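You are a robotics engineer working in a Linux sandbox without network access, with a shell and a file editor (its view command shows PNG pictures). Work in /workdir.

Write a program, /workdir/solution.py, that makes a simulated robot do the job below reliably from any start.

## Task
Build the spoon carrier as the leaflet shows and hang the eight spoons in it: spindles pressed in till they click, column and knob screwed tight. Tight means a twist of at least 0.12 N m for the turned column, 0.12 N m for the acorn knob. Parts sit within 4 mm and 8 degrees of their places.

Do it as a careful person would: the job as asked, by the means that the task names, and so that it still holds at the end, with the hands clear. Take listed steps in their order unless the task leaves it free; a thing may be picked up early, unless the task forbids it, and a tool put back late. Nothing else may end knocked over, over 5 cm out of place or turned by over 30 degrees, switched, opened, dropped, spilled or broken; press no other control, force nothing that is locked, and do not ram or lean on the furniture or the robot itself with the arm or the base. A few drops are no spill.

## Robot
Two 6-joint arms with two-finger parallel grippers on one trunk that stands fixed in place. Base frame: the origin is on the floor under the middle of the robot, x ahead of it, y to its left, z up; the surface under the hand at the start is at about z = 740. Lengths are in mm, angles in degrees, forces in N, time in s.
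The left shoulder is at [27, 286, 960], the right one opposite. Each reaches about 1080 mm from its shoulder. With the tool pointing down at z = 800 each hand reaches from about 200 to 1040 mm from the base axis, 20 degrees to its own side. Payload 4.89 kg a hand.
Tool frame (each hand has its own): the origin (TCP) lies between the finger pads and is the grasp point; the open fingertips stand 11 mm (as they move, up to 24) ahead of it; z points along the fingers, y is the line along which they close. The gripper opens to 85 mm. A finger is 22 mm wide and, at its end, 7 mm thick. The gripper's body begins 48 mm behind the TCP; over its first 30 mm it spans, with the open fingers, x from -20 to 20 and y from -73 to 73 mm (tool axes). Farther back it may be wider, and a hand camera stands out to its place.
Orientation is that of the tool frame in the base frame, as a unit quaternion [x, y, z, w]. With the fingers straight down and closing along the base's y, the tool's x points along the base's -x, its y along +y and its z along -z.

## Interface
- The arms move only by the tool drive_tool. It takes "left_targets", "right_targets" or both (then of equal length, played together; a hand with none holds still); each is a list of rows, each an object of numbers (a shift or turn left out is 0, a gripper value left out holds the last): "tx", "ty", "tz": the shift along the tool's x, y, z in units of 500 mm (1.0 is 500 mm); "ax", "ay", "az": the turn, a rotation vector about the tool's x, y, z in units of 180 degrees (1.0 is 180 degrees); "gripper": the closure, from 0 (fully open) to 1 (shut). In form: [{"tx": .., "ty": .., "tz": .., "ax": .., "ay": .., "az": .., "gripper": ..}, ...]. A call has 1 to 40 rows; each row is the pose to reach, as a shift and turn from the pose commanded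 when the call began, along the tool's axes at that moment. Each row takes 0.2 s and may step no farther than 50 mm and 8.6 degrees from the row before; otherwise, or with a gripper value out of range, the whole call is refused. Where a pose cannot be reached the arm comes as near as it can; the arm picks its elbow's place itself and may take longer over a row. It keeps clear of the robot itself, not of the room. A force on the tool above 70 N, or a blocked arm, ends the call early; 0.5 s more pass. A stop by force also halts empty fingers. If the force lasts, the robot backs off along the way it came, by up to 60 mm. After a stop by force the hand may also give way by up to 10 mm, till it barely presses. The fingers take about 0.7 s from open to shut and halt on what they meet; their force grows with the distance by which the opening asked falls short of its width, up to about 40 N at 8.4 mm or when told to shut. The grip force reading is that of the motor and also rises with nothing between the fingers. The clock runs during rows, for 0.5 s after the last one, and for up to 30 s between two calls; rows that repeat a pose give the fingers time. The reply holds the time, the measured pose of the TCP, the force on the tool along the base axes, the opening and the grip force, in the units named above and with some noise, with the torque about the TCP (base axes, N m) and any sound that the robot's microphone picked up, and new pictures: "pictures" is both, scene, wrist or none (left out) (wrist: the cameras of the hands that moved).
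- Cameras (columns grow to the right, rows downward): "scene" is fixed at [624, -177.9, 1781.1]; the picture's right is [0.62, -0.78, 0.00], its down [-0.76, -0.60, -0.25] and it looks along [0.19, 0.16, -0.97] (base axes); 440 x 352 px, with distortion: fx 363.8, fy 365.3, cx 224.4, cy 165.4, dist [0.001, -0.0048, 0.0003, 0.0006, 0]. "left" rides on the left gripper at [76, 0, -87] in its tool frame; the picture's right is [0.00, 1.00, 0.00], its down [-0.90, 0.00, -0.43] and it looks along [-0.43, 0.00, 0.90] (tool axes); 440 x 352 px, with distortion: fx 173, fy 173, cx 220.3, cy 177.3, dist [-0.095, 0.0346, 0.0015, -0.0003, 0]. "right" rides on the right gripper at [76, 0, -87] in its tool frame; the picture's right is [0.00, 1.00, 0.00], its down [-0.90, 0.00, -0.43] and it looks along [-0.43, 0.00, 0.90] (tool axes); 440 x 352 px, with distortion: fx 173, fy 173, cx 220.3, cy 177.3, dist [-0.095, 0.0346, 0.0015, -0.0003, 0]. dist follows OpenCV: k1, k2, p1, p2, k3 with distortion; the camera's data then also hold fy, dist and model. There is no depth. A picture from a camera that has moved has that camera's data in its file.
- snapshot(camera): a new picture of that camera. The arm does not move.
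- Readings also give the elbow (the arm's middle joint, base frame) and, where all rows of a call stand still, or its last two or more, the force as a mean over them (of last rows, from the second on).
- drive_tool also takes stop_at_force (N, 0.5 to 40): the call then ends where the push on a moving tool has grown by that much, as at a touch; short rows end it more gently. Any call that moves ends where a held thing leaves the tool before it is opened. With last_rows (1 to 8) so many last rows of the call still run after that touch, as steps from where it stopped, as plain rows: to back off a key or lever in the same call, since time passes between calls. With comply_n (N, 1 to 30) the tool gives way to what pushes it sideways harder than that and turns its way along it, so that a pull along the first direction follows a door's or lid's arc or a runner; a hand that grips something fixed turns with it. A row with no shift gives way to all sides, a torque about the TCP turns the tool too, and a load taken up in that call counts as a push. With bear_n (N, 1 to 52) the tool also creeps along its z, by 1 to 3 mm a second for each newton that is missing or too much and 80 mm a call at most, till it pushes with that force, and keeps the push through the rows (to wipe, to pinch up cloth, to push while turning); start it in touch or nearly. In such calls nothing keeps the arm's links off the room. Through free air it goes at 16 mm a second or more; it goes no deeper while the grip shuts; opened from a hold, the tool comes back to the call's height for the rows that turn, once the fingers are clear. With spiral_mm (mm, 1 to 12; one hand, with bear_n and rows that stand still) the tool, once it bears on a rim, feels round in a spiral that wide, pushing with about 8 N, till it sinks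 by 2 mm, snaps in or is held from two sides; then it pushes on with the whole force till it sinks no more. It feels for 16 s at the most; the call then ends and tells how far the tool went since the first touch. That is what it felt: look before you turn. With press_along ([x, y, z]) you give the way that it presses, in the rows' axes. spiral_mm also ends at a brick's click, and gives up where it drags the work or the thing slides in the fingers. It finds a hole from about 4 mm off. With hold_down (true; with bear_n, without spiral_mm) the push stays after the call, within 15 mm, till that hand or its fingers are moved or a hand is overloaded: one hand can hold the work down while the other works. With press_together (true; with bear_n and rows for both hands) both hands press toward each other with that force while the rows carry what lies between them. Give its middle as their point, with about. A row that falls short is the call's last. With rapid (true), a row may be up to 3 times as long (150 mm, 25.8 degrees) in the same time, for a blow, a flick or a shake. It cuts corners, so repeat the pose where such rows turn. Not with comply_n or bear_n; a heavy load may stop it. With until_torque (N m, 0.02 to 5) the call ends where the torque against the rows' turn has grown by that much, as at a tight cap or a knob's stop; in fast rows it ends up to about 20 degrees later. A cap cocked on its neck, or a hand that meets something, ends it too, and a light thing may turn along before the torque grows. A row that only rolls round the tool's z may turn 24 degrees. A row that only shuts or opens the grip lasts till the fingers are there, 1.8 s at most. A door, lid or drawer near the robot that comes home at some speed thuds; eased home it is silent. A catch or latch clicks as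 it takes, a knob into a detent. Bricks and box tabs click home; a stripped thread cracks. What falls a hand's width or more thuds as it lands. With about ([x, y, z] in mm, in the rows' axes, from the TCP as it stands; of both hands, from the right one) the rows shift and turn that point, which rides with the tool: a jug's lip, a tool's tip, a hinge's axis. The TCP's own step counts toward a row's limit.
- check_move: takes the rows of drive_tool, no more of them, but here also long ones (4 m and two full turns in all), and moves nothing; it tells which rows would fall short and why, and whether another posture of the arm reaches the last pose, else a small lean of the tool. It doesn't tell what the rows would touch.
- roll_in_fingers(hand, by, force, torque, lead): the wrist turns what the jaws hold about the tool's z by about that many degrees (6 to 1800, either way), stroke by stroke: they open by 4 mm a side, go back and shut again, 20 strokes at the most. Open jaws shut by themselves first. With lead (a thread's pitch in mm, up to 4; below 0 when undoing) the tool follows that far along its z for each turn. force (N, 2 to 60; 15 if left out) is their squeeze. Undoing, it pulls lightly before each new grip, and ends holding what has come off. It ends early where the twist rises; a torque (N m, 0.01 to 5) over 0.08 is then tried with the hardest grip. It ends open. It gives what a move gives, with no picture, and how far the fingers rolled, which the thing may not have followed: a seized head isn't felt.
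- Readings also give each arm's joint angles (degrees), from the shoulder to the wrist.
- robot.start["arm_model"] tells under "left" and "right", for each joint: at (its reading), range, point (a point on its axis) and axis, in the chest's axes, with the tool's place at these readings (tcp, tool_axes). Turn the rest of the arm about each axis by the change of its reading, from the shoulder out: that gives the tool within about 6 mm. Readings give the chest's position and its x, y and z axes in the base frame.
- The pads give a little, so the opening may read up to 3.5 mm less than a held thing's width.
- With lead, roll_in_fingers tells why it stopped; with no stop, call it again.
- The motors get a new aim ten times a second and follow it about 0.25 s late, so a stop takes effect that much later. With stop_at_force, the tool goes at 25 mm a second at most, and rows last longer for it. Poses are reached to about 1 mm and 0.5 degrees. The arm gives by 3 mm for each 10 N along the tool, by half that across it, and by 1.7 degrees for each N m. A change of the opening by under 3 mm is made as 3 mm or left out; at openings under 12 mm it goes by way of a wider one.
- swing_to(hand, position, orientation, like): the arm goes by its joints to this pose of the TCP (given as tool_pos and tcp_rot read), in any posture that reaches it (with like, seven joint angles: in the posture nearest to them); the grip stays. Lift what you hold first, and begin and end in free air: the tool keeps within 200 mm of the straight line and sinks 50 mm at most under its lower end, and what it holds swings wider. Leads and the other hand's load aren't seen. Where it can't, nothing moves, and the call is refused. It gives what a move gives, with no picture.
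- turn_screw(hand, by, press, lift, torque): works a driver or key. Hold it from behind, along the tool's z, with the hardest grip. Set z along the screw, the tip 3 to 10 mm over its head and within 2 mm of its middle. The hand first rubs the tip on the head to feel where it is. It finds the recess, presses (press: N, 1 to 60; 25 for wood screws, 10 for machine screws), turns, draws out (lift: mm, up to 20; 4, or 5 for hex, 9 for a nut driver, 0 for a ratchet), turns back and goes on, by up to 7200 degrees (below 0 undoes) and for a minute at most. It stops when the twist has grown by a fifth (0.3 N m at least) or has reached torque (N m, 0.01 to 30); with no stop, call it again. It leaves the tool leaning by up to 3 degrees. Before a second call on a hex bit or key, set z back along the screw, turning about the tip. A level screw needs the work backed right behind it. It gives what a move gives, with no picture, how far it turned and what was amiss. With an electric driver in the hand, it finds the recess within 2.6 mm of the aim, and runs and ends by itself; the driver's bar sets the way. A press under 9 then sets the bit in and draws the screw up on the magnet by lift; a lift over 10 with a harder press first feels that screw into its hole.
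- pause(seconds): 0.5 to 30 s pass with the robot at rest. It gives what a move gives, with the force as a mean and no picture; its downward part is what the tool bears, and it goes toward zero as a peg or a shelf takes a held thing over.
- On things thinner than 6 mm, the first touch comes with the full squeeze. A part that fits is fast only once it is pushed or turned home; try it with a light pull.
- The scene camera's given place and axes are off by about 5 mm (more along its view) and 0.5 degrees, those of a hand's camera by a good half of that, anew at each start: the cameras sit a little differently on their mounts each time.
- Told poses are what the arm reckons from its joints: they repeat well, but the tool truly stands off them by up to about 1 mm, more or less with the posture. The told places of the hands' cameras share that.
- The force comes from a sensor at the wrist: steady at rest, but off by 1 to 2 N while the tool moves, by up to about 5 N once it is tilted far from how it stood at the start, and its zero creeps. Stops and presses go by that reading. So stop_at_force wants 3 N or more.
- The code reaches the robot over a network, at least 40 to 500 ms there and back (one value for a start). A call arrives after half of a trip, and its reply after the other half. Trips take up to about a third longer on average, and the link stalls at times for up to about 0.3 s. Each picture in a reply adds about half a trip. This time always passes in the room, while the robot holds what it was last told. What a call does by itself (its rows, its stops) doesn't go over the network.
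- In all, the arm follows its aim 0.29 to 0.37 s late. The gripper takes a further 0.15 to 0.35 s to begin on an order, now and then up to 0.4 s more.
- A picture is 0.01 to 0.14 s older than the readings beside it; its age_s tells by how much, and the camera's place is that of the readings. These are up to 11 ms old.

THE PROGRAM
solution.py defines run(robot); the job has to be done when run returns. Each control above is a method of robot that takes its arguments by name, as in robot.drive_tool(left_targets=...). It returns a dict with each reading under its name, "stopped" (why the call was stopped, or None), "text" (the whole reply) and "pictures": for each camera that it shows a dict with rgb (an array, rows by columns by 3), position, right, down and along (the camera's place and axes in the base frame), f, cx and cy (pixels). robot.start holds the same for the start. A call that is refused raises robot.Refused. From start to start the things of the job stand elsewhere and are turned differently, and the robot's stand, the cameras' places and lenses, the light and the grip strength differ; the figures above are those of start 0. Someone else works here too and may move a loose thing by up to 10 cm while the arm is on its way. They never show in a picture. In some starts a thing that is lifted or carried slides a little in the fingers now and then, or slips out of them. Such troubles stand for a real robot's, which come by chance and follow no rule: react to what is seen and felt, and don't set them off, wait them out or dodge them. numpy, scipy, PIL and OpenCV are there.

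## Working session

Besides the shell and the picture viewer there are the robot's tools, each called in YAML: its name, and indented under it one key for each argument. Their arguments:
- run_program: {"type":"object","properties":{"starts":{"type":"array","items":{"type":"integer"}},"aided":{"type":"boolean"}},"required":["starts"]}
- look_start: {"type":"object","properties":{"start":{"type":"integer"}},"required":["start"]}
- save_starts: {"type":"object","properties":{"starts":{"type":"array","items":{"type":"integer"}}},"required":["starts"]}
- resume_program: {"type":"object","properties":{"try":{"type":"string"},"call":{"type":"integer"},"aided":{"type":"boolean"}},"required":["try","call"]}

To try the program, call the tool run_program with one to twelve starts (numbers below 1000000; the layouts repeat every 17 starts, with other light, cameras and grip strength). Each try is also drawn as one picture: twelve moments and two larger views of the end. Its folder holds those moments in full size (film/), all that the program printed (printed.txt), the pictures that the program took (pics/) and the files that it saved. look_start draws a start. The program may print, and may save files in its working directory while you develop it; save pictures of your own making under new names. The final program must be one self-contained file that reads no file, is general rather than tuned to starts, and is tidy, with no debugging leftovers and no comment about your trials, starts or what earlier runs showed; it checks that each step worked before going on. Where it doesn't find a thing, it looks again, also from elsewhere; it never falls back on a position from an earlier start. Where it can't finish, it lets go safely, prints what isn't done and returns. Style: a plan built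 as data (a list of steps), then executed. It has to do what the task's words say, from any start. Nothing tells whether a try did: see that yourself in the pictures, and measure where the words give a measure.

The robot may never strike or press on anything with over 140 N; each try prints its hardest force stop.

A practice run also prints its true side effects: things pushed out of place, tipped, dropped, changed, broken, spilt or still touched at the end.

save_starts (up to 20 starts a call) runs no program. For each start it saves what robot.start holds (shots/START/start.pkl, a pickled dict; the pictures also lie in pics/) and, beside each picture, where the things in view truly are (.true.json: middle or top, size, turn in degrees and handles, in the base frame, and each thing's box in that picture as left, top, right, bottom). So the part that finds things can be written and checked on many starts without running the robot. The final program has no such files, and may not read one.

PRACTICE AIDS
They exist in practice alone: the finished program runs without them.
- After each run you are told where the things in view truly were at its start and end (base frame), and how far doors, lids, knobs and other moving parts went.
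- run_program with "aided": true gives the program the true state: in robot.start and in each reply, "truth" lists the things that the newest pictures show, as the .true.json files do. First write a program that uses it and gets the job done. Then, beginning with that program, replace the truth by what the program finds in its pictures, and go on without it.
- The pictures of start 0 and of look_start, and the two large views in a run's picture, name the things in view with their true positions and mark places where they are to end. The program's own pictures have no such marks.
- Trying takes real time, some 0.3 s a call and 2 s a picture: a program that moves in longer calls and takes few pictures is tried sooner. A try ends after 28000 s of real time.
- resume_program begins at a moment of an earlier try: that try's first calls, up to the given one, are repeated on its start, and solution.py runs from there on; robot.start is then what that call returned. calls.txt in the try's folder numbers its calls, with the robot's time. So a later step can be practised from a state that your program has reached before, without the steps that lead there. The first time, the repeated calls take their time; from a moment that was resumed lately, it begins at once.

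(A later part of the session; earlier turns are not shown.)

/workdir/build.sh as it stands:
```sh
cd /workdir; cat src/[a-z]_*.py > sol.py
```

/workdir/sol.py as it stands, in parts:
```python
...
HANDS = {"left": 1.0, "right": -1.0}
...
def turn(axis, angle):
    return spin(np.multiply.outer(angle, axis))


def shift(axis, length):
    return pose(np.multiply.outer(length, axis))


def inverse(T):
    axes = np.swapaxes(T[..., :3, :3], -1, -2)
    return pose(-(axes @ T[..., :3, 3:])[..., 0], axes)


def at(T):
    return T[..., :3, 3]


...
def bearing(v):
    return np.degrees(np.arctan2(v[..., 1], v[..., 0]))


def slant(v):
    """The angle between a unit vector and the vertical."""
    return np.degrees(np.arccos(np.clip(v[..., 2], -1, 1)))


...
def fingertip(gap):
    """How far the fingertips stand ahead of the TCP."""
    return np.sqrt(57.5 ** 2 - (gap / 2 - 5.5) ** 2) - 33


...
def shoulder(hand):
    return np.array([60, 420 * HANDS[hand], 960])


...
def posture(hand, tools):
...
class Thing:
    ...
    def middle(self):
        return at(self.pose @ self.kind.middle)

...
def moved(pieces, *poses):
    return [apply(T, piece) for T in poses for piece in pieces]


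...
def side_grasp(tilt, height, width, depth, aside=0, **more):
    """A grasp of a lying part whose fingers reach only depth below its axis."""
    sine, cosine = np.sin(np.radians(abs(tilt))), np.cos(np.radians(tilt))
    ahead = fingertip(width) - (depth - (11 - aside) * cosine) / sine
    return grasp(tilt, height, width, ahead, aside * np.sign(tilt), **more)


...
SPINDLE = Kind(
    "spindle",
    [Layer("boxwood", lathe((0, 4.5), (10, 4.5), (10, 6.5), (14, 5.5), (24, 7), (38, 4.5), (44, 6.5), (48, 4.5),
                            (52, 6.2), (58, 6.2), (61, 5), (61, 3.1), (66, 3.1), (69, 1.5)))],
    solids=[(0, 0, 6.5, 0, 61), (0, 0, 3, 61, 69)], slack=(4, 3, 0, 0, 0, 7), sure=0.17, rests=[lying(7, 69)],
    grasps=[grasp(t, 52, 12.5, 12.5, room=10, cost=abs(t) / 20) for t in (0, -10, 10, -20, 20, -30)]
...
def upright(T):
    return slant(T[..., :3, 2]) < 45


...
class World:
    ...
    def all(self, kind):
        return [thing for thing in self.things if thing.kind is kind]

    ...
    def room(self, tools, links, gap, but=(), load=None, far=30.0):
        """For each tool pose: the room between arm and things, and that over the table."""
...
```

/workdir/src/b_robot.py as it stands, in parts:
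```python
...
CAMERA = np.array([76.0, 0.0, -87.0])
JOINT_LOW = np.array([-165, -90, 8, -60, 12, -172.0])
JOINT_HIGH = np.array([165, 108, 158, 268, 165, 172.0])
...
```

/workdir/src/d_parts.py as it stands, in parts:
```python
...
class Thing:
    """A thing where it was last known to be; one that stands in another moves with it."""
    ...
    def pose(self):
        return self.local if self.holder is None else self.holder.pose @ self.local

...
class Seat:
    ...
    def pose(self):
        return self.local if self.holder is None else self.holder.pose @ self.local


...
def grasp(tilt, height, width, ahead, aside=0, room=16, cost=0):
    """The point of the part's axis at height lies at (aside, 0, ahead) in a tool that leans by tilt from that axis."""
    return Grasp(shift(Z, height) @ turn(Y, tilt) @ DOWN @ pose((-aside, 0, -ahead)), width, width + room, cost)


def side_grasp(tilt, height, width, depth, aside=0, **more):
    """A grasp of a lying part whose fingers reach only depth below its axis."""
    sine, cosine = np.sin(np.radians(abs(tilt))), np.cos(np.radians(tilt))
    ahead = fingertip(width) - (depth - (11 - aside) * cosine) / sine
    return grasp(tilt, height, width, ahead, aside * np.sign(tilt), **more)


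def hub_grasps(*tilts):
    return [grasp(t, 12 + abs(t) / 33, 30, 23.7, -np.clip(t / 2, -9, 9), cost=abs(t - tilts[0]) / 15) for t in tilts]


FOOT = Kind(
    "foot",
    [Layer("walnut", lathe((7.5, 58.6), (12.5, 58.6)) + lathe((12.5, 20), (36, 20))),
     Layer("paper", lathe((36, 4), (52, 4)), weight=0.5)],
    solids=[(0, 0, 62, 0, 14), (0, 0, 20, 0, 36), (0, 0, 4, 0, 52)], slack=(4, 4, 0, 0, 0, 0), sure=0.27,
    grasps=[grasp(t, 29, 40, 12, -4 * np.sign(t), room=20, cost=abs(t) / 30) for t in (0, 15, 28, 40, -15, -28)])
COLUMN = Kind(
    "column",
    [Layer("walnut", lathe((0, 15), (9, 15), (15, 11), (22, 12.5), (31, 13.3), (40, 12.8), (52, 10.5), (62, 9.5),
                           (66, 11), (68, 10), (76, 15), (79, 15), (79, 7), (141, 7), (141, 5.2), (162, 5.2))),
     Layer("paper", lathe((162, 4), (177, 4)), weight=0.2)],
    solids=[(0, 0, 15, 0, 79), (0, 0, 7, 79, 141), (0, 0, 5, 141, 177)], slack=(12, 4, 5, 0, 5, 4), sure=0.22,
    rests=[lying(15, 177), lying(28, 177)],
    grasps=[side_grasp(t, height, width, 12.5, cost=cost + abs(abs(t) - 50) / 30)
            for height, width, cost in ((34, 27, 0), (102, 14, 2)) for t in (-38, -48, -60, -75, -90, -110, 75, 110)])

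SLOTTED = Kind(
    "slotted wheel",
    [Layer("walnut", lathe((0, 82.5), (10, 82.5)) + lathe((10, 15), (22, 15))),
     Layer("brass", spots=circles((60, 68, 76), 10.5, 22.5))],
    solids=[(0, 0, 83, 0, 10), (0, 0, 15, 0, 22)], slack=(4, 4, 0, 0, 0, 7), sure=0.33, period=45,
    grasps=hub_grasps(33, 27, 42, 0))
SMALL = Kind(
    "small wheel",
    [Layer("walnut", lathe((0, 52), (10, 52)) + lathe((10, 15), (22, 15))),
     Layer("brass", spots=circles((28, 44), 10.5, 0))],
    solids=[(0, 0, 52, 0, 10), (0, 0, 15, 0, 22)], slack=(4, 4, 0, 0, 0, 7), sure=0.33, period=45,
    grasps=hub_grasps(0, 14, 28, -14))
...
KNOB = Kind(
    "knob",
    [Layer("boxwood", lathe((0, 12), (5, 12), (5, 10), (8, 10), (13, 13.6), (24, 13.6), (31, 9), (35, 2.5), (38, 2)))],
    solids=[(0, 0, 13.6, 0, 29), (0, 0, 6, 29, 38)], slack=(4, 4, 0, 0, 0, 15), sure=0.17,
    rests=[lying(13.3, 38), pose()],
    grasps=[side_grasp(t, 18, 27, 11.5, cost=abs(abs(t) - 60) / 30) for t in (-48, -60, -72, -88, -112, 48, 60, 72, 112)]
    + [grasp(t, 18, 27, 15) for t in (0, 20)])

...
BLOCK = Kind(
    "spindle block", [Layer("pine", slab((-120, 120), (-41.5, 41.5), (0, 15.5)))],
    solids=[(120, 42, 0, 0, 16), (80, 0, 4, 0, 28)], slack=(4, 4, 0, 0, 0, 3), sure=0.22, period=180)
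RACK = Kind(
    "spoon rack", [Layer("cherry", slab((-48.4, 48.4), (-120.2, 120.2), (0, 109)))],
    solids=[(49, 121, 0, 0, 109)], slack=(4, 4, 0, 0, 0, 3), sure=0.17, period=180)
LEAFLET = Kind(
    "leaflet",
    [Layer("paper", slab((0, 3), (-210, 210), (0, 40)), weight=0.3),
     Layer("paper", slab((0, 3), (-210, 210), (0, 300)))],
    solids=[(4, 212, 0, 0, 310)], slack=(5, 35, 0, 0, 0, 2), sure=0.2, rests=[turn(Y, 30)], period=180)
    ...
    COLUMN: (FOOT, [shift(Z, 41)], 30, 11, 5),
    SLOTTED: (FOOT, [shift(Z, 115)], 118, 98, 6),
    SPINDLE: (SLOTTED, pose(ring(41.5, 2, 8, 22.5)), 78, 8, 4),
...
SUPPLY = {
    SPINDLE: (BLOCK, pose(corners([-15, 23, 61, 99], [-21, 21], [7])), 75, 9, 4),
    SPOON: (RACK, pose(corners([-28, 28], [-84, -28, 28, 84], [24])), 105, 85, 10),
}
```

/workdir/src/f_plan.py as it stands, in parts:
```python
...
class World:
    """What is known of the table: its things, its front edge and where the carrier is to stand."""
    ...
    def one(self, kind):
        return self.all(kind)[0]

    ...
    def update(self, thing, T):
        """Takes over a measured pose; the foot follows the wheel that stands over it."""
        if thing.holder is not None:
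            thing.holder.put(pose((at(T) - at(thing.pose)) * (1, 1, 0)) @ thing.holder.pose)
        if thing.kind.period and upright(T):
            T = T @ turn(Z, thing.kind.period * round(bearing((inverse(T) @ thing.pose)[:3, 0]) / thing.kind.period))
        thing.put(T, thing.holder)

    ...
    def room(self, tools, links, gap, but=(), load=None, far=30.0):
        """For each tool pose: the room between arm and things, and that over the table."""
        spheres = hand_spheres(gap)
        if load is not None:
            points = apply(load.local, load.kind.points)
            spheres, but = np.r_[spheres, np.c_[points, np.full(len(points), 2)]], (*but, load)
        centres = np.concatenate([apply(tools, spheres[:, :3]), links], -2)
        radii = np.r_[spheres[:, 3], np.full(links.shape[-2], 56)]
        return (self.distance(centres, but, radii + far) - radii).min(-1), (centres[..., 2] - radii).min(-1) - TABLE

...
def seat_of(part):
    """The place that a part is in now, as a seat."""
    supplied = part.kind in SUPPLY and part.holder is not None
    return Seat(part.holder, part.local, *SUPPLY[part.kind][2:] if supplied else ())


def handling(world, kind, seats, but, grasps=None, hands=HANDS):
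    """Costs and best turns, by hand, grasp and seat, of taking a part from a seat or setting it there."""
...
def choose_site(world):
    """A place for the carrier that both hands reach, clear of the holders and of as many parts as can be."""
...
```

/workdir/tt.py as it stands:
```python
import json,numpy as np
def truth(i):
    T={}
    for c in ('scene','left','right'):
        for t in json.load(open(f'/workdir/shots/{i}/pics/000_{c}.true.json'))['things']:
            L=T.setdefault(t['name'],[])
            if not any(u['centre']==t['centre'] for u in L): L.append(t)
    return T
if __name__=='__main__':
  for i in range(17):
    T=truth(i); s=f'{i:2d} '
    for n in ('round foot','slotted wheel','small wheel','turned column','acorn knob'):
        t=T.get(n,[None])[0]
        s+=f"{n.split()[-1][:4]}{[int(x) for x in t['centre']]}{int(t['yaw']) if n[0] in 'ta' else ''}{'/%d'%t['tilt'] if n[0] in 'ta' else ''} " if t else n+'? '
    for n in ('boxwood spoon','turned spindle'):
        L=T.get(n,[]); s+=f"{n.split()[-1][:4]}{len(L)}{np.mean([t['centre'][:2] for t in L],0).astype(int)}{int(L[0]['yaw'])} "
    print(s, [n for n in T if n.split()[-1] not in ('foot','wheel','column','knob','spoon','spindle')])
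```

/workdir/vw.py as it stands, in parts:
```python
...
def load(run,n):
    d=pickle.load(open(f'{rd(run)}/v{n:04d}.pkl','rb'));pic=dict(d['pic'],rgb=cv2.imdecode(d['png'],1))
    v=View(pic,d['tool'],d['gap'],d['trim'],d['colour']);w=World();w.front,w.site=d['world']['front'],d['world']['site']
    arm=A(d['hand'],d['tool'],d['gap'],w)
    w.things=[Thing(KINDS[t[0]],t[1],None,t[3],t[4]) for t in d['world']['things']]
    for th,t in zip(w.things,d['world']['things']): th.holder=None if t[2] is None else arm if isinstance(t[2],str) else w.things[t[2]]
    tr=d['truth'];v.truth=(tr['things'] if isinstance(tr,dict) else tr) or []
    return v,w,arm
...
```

View /workdir/tmp/m.png

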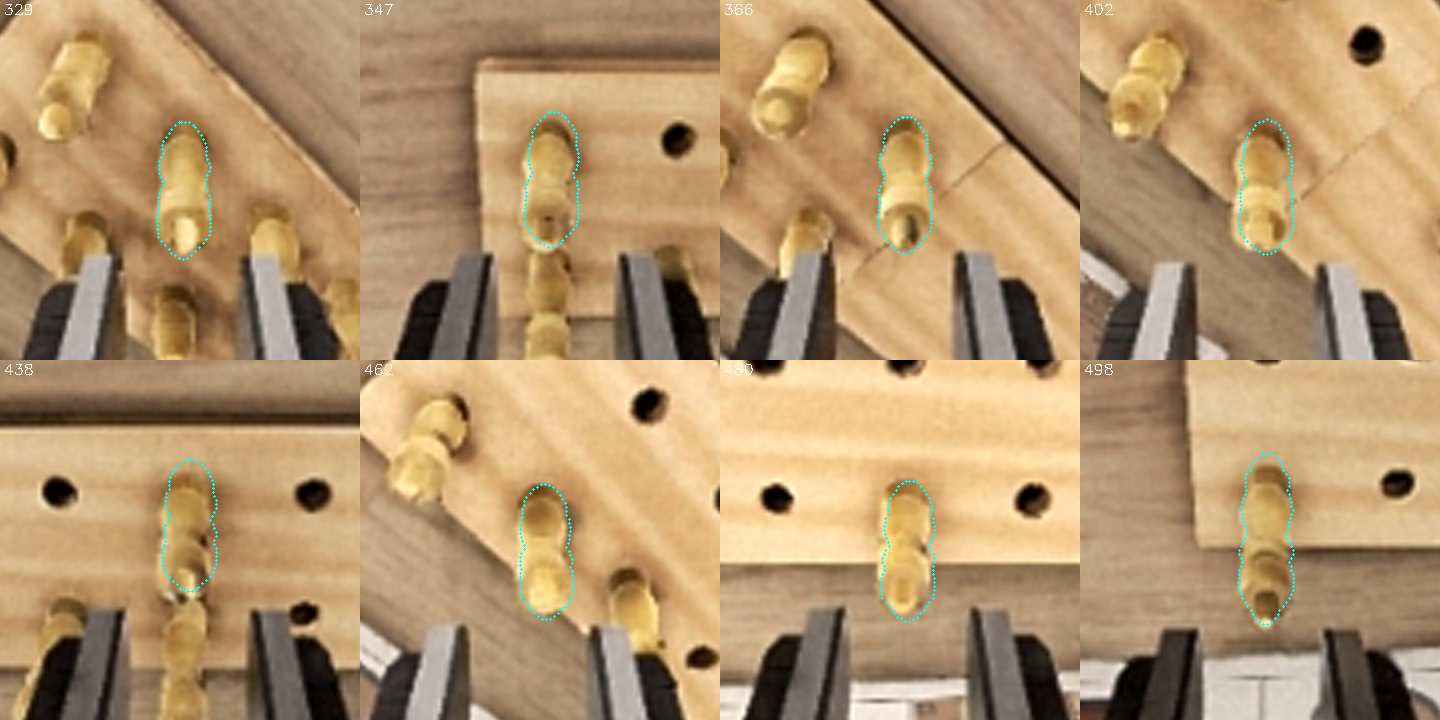

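```bash
cd /workdir && python - <<'EOF'
import re
def sub(f,a,b,c=1):
    s=open(f).read();assert a in s,(f,a);open(f,'w').write(s.replace(a,b,c))
sub('src/f_plan.py','np.full(links.shape[-2], 56)','np.full(links.shape[-2], LINK_RADIUS)')
sub('src/b_robot.py','JOINT_LOW =','LINK_RADIUS = 72.0\nJOINT_LOW =')
sub('src/f_plan.py','''        if thing.kind.period and upright(T):
            T = T @ turn(Z, thing.kind.period * round(bearing((inverse(T) @ thing.pose)[:3, 0]) / thing.kind.period))
''','''        if upright(T) and upright(thing.pose):
            period = thing.kind.period or 1
            T = T @ turn(Z, period * round(bearing((inverse(T) @ thing.pose)[:3, 0]) / period))
''')
sub('src/d_parts.py','SLOTTED: (FOOT, [shift(Z, 115)]','SLOTTED: (FOOT, [shift(Z, 114.5)]')
EOF
sh build.sh; cat > u5.py <<'EOF'
from fake import *
W=pickle.load(open('tmp/worlds.pkl','rb'))
def world(i):
    w=World();K={k.name:k for k in (LEAFLET,RACK,BLOCK,SLOTTED,SMALL,FOOT,COLUMN,KNOB)}
    w.things=[Thing(K[n],T) for n,T in W[i][:-1]];w.front=W[i][-1][1]
    b=w.one(BLOCK)
    if b.pose[1,0]>0: b.local=b.local@turn(Z,180)
    for kind,(holder,places,*_) in SUPPLY.items(): w.things+=[Thing(kind,l,w.one(holder)) for l in places]
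    w.site=choose_site(w);return w
if __name__=='__main__':
  for i in range(17):
    w=world(i);c=w.one(COLUMN);k=w.one(KNOB)
    print(i,'site',w.site[:2],'col',c.middle,f'{bearing(c.pose[:3,2]):.0f} {slant(c.pose[:3,2]):.0f}','knob',k.middle,f'{bearing(k.pose[:3,2]):.0f} {slant(k.pose[:3,2]):.0f}')
    for p in (c,k):
        t=handling(w,p.kind,[seat_of(p)],[p])[0][...,0]
        print('   ',p.kind.name[:3],*[''.join('.' if np.isinf(x) else str(min(9,int(x))) for x in r) for r in t])
EOF
python u5.py
```

```text
0 site [692. -16.] col [984.9 206.5 760.2] -116 90 knob [ 975.7 -255.   753.3] -88 90
    col ................ ................
    kno ........... .2....2....
1 site [692. -16.] col [925.6 120.  758.6] -171 89 knob [ 976.7 -137.9  753.3] 139 90
    col .100..0.1112..1. 2.......111.....
    kno ........... ..2....2...
2 site [692.  32.] col [641.8 276.1 755.1] 71 89 knob [736.3 163.5 753.3] 75 90
    col 00000.0.11111.1. ....0.......2...
    kno 0000.000... ...0.......
3 site [692. -16.] col [1018.4   21.5  755.2] -77 89 knob [ 707.3 -168.8  753.3] -149 90
    col ................ ................
    kno 0000.000... 0000.000...
4 site [695.9  -8.2] col [774.8 175.9 755.5] 37 89 knob [ 746.8 -258.2  753.3] 8 90
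    col 00000.0.21111.1. ....0...........
    kno ........... ..00.......
5 site [692.  16.] col [911.2 407.6 758.7] 171 90 knob [722.  229.2 753.3] 89 90
    col 43334.3.21122.1. ................
    kno 0000..00... ...........
6 site [692. -16.] col [1005.     6.   756.3] 50 89 knob [ 679.  -406.3  753.3] 127 90
    col ................ ................
    kno .....00.... 0000.000...
7 site [692. -16.] col [755.6 137.  755.3] -3 90 knob [882.3 -96.4 753.3] 165 90
    col .1000.2....11... ...10.1.....1...
    kno 4....2..... 2..2.2.....
8 site [692.  56.] col [1001.9  240.3  762.5] -115 87 knob [736.8 -76.2 753.3] -43 90
    col ...01.1......... ................
    kno ...0....... ..00.......
9 site [684.  88.] col [767.4 146.4 756.6] 67 90 knob [ 921.8 -171.   753.3] 88 90
    col 00000.0.11122.2. ....0.......2...
    kno ........... ...3.......
10 site [692.   8.] col [1017.4  288.4  769. ] -32 91 knob [ 710.4 -121.4  753.3] -156 90
    col .....1.1.......2 ................
    kno 0000.000... 2112.000...
11 site [692. -16.] col [965.3  50.5 754.7] 30 89 knob [828.8 -22.8 753.3] 176 90
    col ................ ................
    kno 0001.000... 0000.000...
12 site [692.  24.] col [1058.9  303.7  756.4] 50 90 knob [971.5 -95.2 753.3] 141 90
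    col ................ ................
    kno ........... ...........
13 site [692.  56.] col [908.1 482.5 764.3] -75 85 knob [925.3  22.8 753.3] -49 90
    col 00000.0......... ................
    kno ........... ...........
14 site [684.  88.] col [857.9 143.6 760.2] -66 88 knob [730.3 102.3 753.3] -156 90
    col .224..4...111212 ...5..5....12.1.
    kno 0000.000... .....000...
15 site [692. -16.] col [706.2 380.9 756.8] -98 96 knob [ 798.8 -337.1  753.3] -61 90
    col 434.....11112.1. ........511.....
    kno ........... 0000.000...
16 site [692. -16.] col [855.6 353.9 770.6] 165 91 knob [ 870.8 -120.6  753.3] -70 90
    col ........11113512 ................
    kno ........... ..10.......
```

```bash
cd /workdir && python - <<'EOF'
def sub(f,a,b,c=1):
    s=open(f).read();assert a in s,(f,a);open(f,'w').write(s.replace(a,b,c))
sub('src/d_parts.py','''    grasps=[side_grasp(t, height, width, 12.5, cost=cost + abs(abs(t) - 50) / 30)
            for height, width, cost in ((34, 27, 0), (102, 14, 2)) for t in (-38, -48, -60, -75, -90, -110, 75, 110)])''',
'''    grasps=side_grasps(34, 27, 12.5, 0) + side_grasps(102, 14, 12, 2) + side_grasps(34, 27, 6, 3) + side_grasps(102, 14, 5, 4))''')
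sub('src/d_parts.py','''    grasps=[side_grasp(t, 18, 27, 11.5, cost=abs(abs(t) - 60) / 30) for t in (-48, -60, -72, -88, -112, 48, 60, 72, 112)]
    + [grasp(t, 18, 27, 15) for t in (0, 20)])''','''    grasps=side_grasps(18, 27, 11.5, 0) + side_grasps(18, 27, 5.5, 3) + [grasp(t, 18, 27, 15) for t in (0, 20)])''')
sub('src/d_parts.py','''def hub_grasps''','''def side_grasps(height, width, depth, cost):
    return [side_grasp(t * sign, height, width, depth, room=8 + 0.65 * depth, cost=cost + abs(t - 55) / 30)
            for sign in (-1, 1) for t in (42, 55, 70, 88, 108, 128)]


def hub_grasps''')
EOF
sh build.sh; python u5.py
```

```text
0 site [692. -16.] col [984.9 206.5 760.2] -116 90 knob [ 975.7 -255.   753.3] -88 90
    col ................................................ ................................................
    kno .......................... .2.....2....4.....5.......
1 site [692. -16.] col [925.6 120.  758.6] -171 89 knob [ 976.7 -137.9  753.3] 139 90
    col 210...000...111...111...4223..1112..2223..2223.. 3.....3.....112...111...3.....3.....223...222...
    kno 2...........2............. ..1.....1.....32....22....
2 site [692.  32.] col [641.8 276.1 755.1] 71 89 knob [736.3 163.5 753.3] 75 90
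    col 0000..1000..1111...111..11122.31222.22223..2223. ...0.....1.................22....22....22....33.
    kno 0000...000..11222.21222... ...0.....1.....22....22...
3 site [692. -16.] col [1018.4   21.5  755.2] -77 89 knob [ 707.3 -168.8  753.3] -149 90
    col ................................................ ................................................
    kno 0000...000..21223.11122... 0001...000..22223.11122...
4 site [695.9  -8.2] col [774.8 175.9 755.5] 37 89 knob [ 746.8 -258.2  753.3] 8 90
    col 0000...000..1111....12..11122.41222.22223...223. ...0.......................22....3......2.......
    kno ...............34.....4... ..00.........1122..223....
5 site [692.  16.] col [911.2 407.6 758.7] 171 90 knob [722.  229.2 753.3] 89 90
    col 4334...223..2112...111..4323...112..2223..6222.. ................................................
    kno 0000...000..11222..1222... ...............22....22...
6 site [692. -16.] col [1005.     6.   756.3] 50 89 knob [ 679.  -406.3  753.3] 127 90
    col ......................................47....48.. ............................3.....3.............
    kno .......0....22....11...... 0001...000..21222.11122...
7 site [692. -16.] col [755.6 137.  755.3] -3 90 knob [882.3 -96.4 753.3] 165 90
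    col .000.....2....11....14...1122..2224...222...234. ...0.....1.....2.....2....122...222...222...333.
    kno ............223....11..... 1..2.....1..2423...413....
8 site [692.  56.] col [1001.9  240.3  762.5] -115 87 knob [736.8 -76.2 753.3] -43 90
    col ..01.....1................22....52.............. ................................................
    kno ...0...........22.....3... ..00..........122.....2...
9 site [684.  88.] col [767.4 146.4 756.6] 67 90 knob [ 921.8 -171.   753.3] 88 90
    col 0000..0000..1112..1112..11122.21222.22223.22223. ...0.....1.....2.....2....122...222....23....33.
    kno .......................... ...3.....3.....44....44...
10 site [692.   8.] col [1017.4  288.4  769. ] -32 91 knob [ 710.4 -121.4  753.3] -156 90
    col ...31....41...........22...324...325....4.....33 ................................................
    kno 0000...000..21222.11122... 2112...000..22324.11122...
11 site [692. -16.] col [965.3  50.5 754.7] 30 89 knob [828.8 -22.8 753.3] 176 90
    col ...........................22....22.....3.....3. ............................2.....4.............
    kno 1001...000..2222..1112.... 0001...000..2222..1112....
12 site [692.  24.] col [1058.9  303.7  756.4] 50 90 knob [971.5 -95.2 753.3] 141 90
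    col .......................................35....25. ................................................
    kno .............5.....3...... ..........................
13 site [692.  56.] col [908.1 482.5 764.3] -75 85 knob [925.3  22.8 753.3] -49 90
    col 00001..0001.............112223.1222242336...336. ................................................
    kno ................2.....2... ...............6.....6....
14 site [684.  88.] col [857.9 143.6 760.2] -66 88 knob [730.3 102.3 753.3] -156 90
    col .23....23....1112..1112.2112..3122...22233.22233 ..4.....4.....12....12....2.....2.....23....23..
    kno 0001...000..21222.11122... .......000..33.4..1112....
15 site [692. -16.] col [706.2 380.9 756.8] -98 96 knob [ 798.8 -337.1  753.3] -61 90
    col 444....34...1111...111..22236..2236.22223..2223. ............11.....1....56.....6....222....22...
    kno .......................... 0000...000..11122.21222...
16 site [692. -16.] col [855.6 353.9 770.6] 165 91 knob [ 870.8 -120.6  753.3] -70 90
    col ............11125.41111.............22234.22222. ................................................
    kno ................3.....3... ..30..........422.....2...
```

```bash
cd /workdir && cat > u6.py <<'EOF'
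from u5 import *
def top(w,tools=(),hand='left',gap=40):
    im=np.full((500,700,3),255,np.uint8);px=lambda p:np.c_[(560-p[:,1])*.62,(1300-p[:,0])*.62].round().astype(np.int32)
    for t in w.things:
        for pc in moved(t.kind.pieces,t.pose): cv2.fillConvexPoly(im,cv2.convexHull(px(pc)),{'walnut':(30,60,120),'boxwood':(0,200,230),'pine':(150,200,230),'cherry':(60,120,200),'paper':(200,200,200)}[t.kind.material])
    cv2.circle(im,tuple(map(int,px(w.site[None])[0])),51,(0,150,0))
    for h in HANDS: cv2.circle(im,tuple(map(int,px(shoulder(h)[None])[0])),int(925*.62),(255,0,0))
    return im
if __name__=='__main__':
  ims=[]
  for i in (0,3,12,13):
    w=world(i);ims.append(top(w));c=w.one(COLUMN)
    if i>3: continue
    c.local[2,3]=755
    for h in HANDS:
      for j,g in enumerate(COLUMN.grasps):
        T=c.pose@COLUMN.turns@g.pose;st=posture(h,T);r,ht=w.room(T,st.links,g.opening,[c])
        for k in np.flatnonzero(st.possible&(ht>.3)):
            bl=min([t for t in w.things if t is not c],key=lambda t:w.room(T[k:k+1],st.links[k:k+1],g.opening,[x for x in w.things if x is not t])[0][0])
            print(i,h,j,k,f'{r[k]:.0f}',bl.kind.name[:7],end=' | ')
    print()
  cv2.imwrite('tmp/m.png',np.vstack([np.hstack(ims[:2]),np.hstack(ims[2:])]))
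EOF
python u6.py
```

```text
0 left 12 1 -14 spindle | 0 left 13 1 -16 spindle | 0 left 14 1 -9 spindle | 0 left 18 13 -14 spindle | 0 left 19 13 -16 spindle | 0 left 20 13 -9 spindle | 0 left 24 1 -18 spindle | 0 left 25 1 -14 spindle | 0 left 26 1 -14 spindle | 0 left 27 1 -7 spindle | 0 left 30 13 -18 spindle | 0 left 31 13 -14 spindle | 0 left 32 13 -14 spindle | 0 left 33 13 -7 spindle | 0 left 36 1 -11 spindle | 0 left 36 2 -8 spindle | 0 left 37 1 -14 spindle | 0 left 37 2 -15 spindle | 0 left 37 3 -16 spindle | 0 left 38 1 -8 spindle | 0 left 38 2 -13 spindle | 0 left 38 3 -15 spindle | 0 left 39 1 -10 spindle | 0 left 39 2 -22 spindle | 0 left 40 1 -11 spindle | 0 left 42 13 -11 spindle | 0 left 42 14 -8 spindle | 0 left 43 13 -14 spindle | 0 left 43 14 -15 spindle | 0 left 43 15 -16 spindle | 0 left 44 13 -8 spindle | 0 left 44 14 -13 spindle | 0 left 44 15 -15 spindle | 0 left 45 13 -10 spindle | 0 left 45 14 -22 spindle | 0 left 46 13 -11 spindle | 
3 right 37 3 -54 spoon r | 3 right 38 3 -22 spoon r | 3 right 39 3 3 spoon r | 3 right 43 15 -54 spoon r | 3 right 44 15 -22 spoon r | 3 right 45 15 3 spoon r | 
```

View /workdir/tmp/m.png

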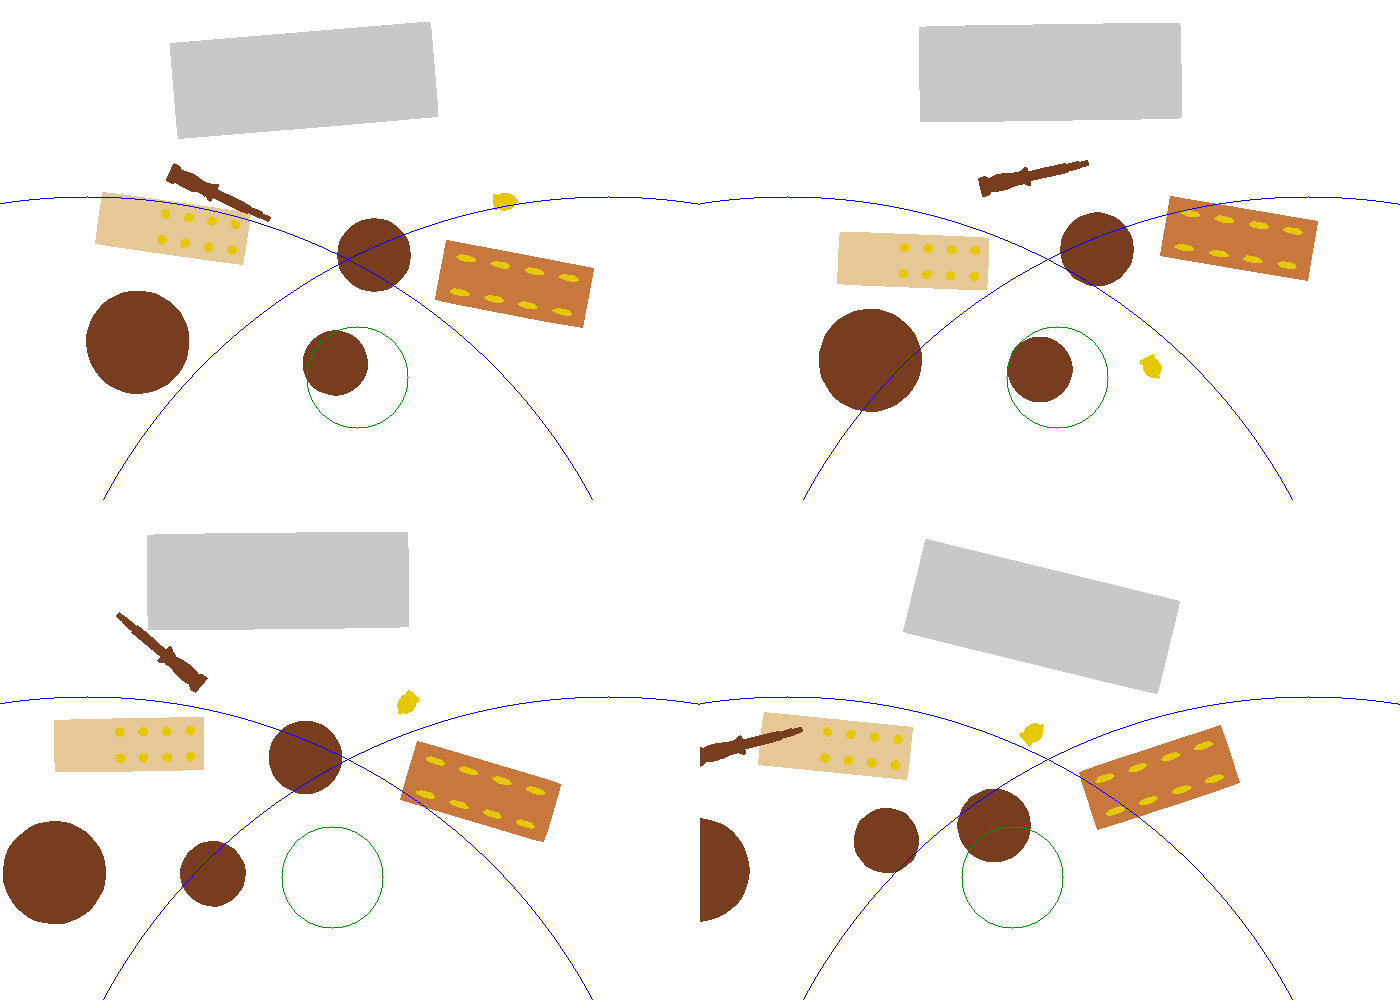

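```bash
cd /workdir && python - <<'EOF'
def sub(f,a,b,c=1):
    s=open(f).read();assert a in s,(f,a);open(f,'w').write(s.replace(a,b,c))
sub('src/d_parts.py','''    ahead = fingertip(width) - (depth - (11 - aside) * cosine) / sine
    return grasp(tilt, height, width, ahead, aside * np.sign(tilt), **more)''','''    ahead = fingertip(width) - (depth - (11 - aside) * abs(cosine)) / sine
    return grasp(tilt, height, width, ahead, aside * np.sign(tilt * cosine), **more)''')
sub('src/d_parts.py','''            for sign in (-1, 1) for t in (42, 55, 70, 88, 108, 128)]''','''            for sign in (-1, 1) for t in (35, 46, 58, 72, 88, 108, 128, 145)
            if depth > 11 * abs(np.cos(np.radians(t))) + 1]''')
sub('src/d_parts.py','''side_grasps(34, 27, 12.5, 0) + side_grasps(102, 14, 12, 2) + side_grasps(34, 27, 6, 3) + side_grasps(102, 14, 5, 4))''',
'''[hold for style in ((34, 27, 12.5, 0), (102, 14, 12, 2), (34, 27, 8, 3), (102, 14, 7, 4), (152, 10.5, 11, 5))
            for hold in side_grasps(*style)])''')
sub('src/d_parts.py','side_grasps(18, 27, 5.5, 3)','side_grasps(18, 27, 7, 3)')
EOF
sh build.sh; python - <<'EOF'
import pickle,numpy as np
from sol import *
from tt import truth
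W=pickle.load(open('tmp/worlds.pkl','rb'))
for i in W:
    for k,(n,T) in enumerate(W[i]):
        if n=='column':
            t=truth(i)['turned column'][0];c=np.array(t['centre'],float)
            W[i][k]=(n,pose(c)@turn(Z,bearing(T[:3,2]))@turn(Y,slant(T[:3,2]) if c[2]>756 else 90)@shift(Z,-88.5));print(i,c[2],t['tilt'],end=' | ')
pickle.dump(W,open('tmp/worlds.pkl','wb'))
EOF
python u5.py | grep -v site
```

```text
0 755.0 90 | 1 755.0 90 | 2 755.0 90 | 3 755.0 90 | 4 755.0 90 | 5 755.0 90 | 6 755.0 90 | 7 755.0 90 | 8 755.0 90 | 9 755.0 90 | 10 770.0 91 | 11 755.0 90 | 12 755.0 90 | 13 761.0 86 | 14 755.0 90 | 15 756.0 98 | 16 771.0 90 |     col .................................................................. ..................................................................
    kno .......................... ..2.......2...............
    col ..10......00.....112.....111....22...11...225.225.43333....2223... ................111......11...............23..22..3333.....222....
    kno .......................... ...2.......2.....32..32...
    col 0000011..00001111111122...1112221222312223222322232222333...233344 ....001.....1112.....12......222..222..223..22..33.....33......344
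    kno 0000011..000011112221222.. ....011.....111...22..22..
    col ...............5...................33...33...3...3................ ..................................................................
    kno 000001...00001..12221222.. 0000112..000001.22221122..
    col 0000011...000111.111122....4222211222222232223.223..22333.....3344 ....001..............12.......3...222..3.4...2.........43.......5.
    kno .....21......211..32...2.. ...0001.........1122223...
    col 53334.....233...32112.....111...334..223..223.222.433334....2233.. ..................................................................
    kno 0000011...00011112221222.. .....11......11...22..22..
    col .............................................6...6................ .....2.......34....................2....23........................
    kno .........00.....3...1..... 0000111..000011112221122..
    col ..00001.....223...21112.....443311222222332222.334...2333.....4544 ....011.....1111....212.....2222.1222.2223.222.333....333.....3344
    kno .3..............23..11.... 01..2.......1....23..13...
    col .................................32....2.......................... ..................................................................
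    kno ....001......122..22...2.. ...0011......1123122...2..
    col 0000011..000011.1111122..11122221222312222222322233223344..3333445 ....011.....111......22......222.2222.2223..23..33.....44......446
    kno .......................... ....333.....3333..44..44..
    col ....411.....411......24......224..422..423...3...3.....4.......547 ..................................................................
    kno 000001...00001..12221122.. 221123...00000..23241122..
    col .....12......111......5.......22..222..223...3...3......3.......45 .....02......23....................22...43........................
    kno 10001....0000...222.112... 00001....0000...22251124..
    col ......5.......6.......2.......2....47...47..34..43................ ..................................................................
    kno .......................... ..........................
    col 0000011...000111......5.......56122231222256.5.6.5................ ..................................................................
    kno .....01......11....2...2.. ..................6...6...
    col ....................122.....122.235552466622232223...3333....33344 .................................4....4....23..23....435.....435..
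    kno 000011...000001.22221122.. .........0000...3.4.112...
    col ................1111124..1111222..........222322233223334..3233334 ................111......11...............22..22..3333.....322....
    kno .......................... 000001...00001..11221222..
    col ................111123...11111............22332222333333...22233.. ..................................................................
    kno .....11......111...2...2.. ...1011......111.222...2..
```

```bash
cd /workdir && cat > u7.py <<'EOF'
from u5 import *
w=world(0);c=w.one(COLUMN);print([t.middle[:2] for t in w.all(SPINDLE)],at(c.pose),at(c.pose@shift(Z,177)))
out=[]
for h in HANDS:
  for s,wd in ((8,30),(34,27),(102,14),(125,14),(152,10.5),(170,8)):
   for depth in (12,7,4):
    for t in list(range(-150,-25,10))+list(range(30,151,10)):
      for room in (8,14):
        if depth<11*abs(np.cos(np.radians(t)))+1: continue
        g=side_grasp(t,s,wd,depth,room=room)
        A=np.arange(0,360,5);T=c.pose@turn(Z,A)@g.pose;st=posture(h,T);r,ht=w.room(T,st.links,g.opening,[c])
        for k in np.flatnonzero(st.possible&(ht>.3)): out.append((r[k],h,s,depth,t,room,A[k],ht[k],st.strain[k]))
out.sort(reverse=True)
seen=set()
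for o in out:
    if o[1:3] not in seen or len(seen)<0: print(*[round(x,1) if isinstance(x,float) else x for x in o]);seen.add(o[1:3])
for o in out[:12]: print(*[round(x,1) if isinstance(x,float) else x for x in o])
EOF
python u7.py
```

```text
[array([913.7, 299.8]), array([955.3, 293.8]), array([908.3, 262.1]), array([949.8, 256.2]), array([902.9, 224.5]), array([944.4, 218.6]), array([897.4, 186.9]), array([939. , 180.9])] [1025.2  286.8  755. ] [948.8 127.2 755. ]
12.4 left 170 12 -30 8 10 2.5 1.4
11.7 right 170 7 60 8 220 2.1 0.0
7.0 left 8 4 100 8 200 4.5 0.1
1.7 left 34 7 120 8 205 1.1 1.0
-0.6 left 152 7 -60 8 5 8.4 0.2
-3.0 left 102 4 80 8 185 10.6 0.9
-4.0 right 152 7 60 14 215 0.7 0.6
-4.0 left 125 12 50 14 185 3.6 0.4
12.4 left 170 12 -30 8 10 2.5 1.4
12.2 left 170 12 -30 8 15 1.6 0.8
12.1 left 170 7 -60 8 5 8.5 0.2
12.1 left 170 7 60 8 185 8.5 0.2
11.8 left 170 7 60 8 190 7.4 0.0
11.8 left 170 7 -60 8 10 7.4 0.0
11.8 left 170 7 60 8 225 1.4 0.0
11.8 left 170 7 -60 8 45 1.4 0.0
11.7 right 170 7 60 8 220 2.1 0.0
11.7 right 170 7 -60 8 40 2.1 0.0
11.7 left 170 7 60 8 220 2.1 0.0
11.7 left 170 7 -60 8 40 2.1 0.0
```

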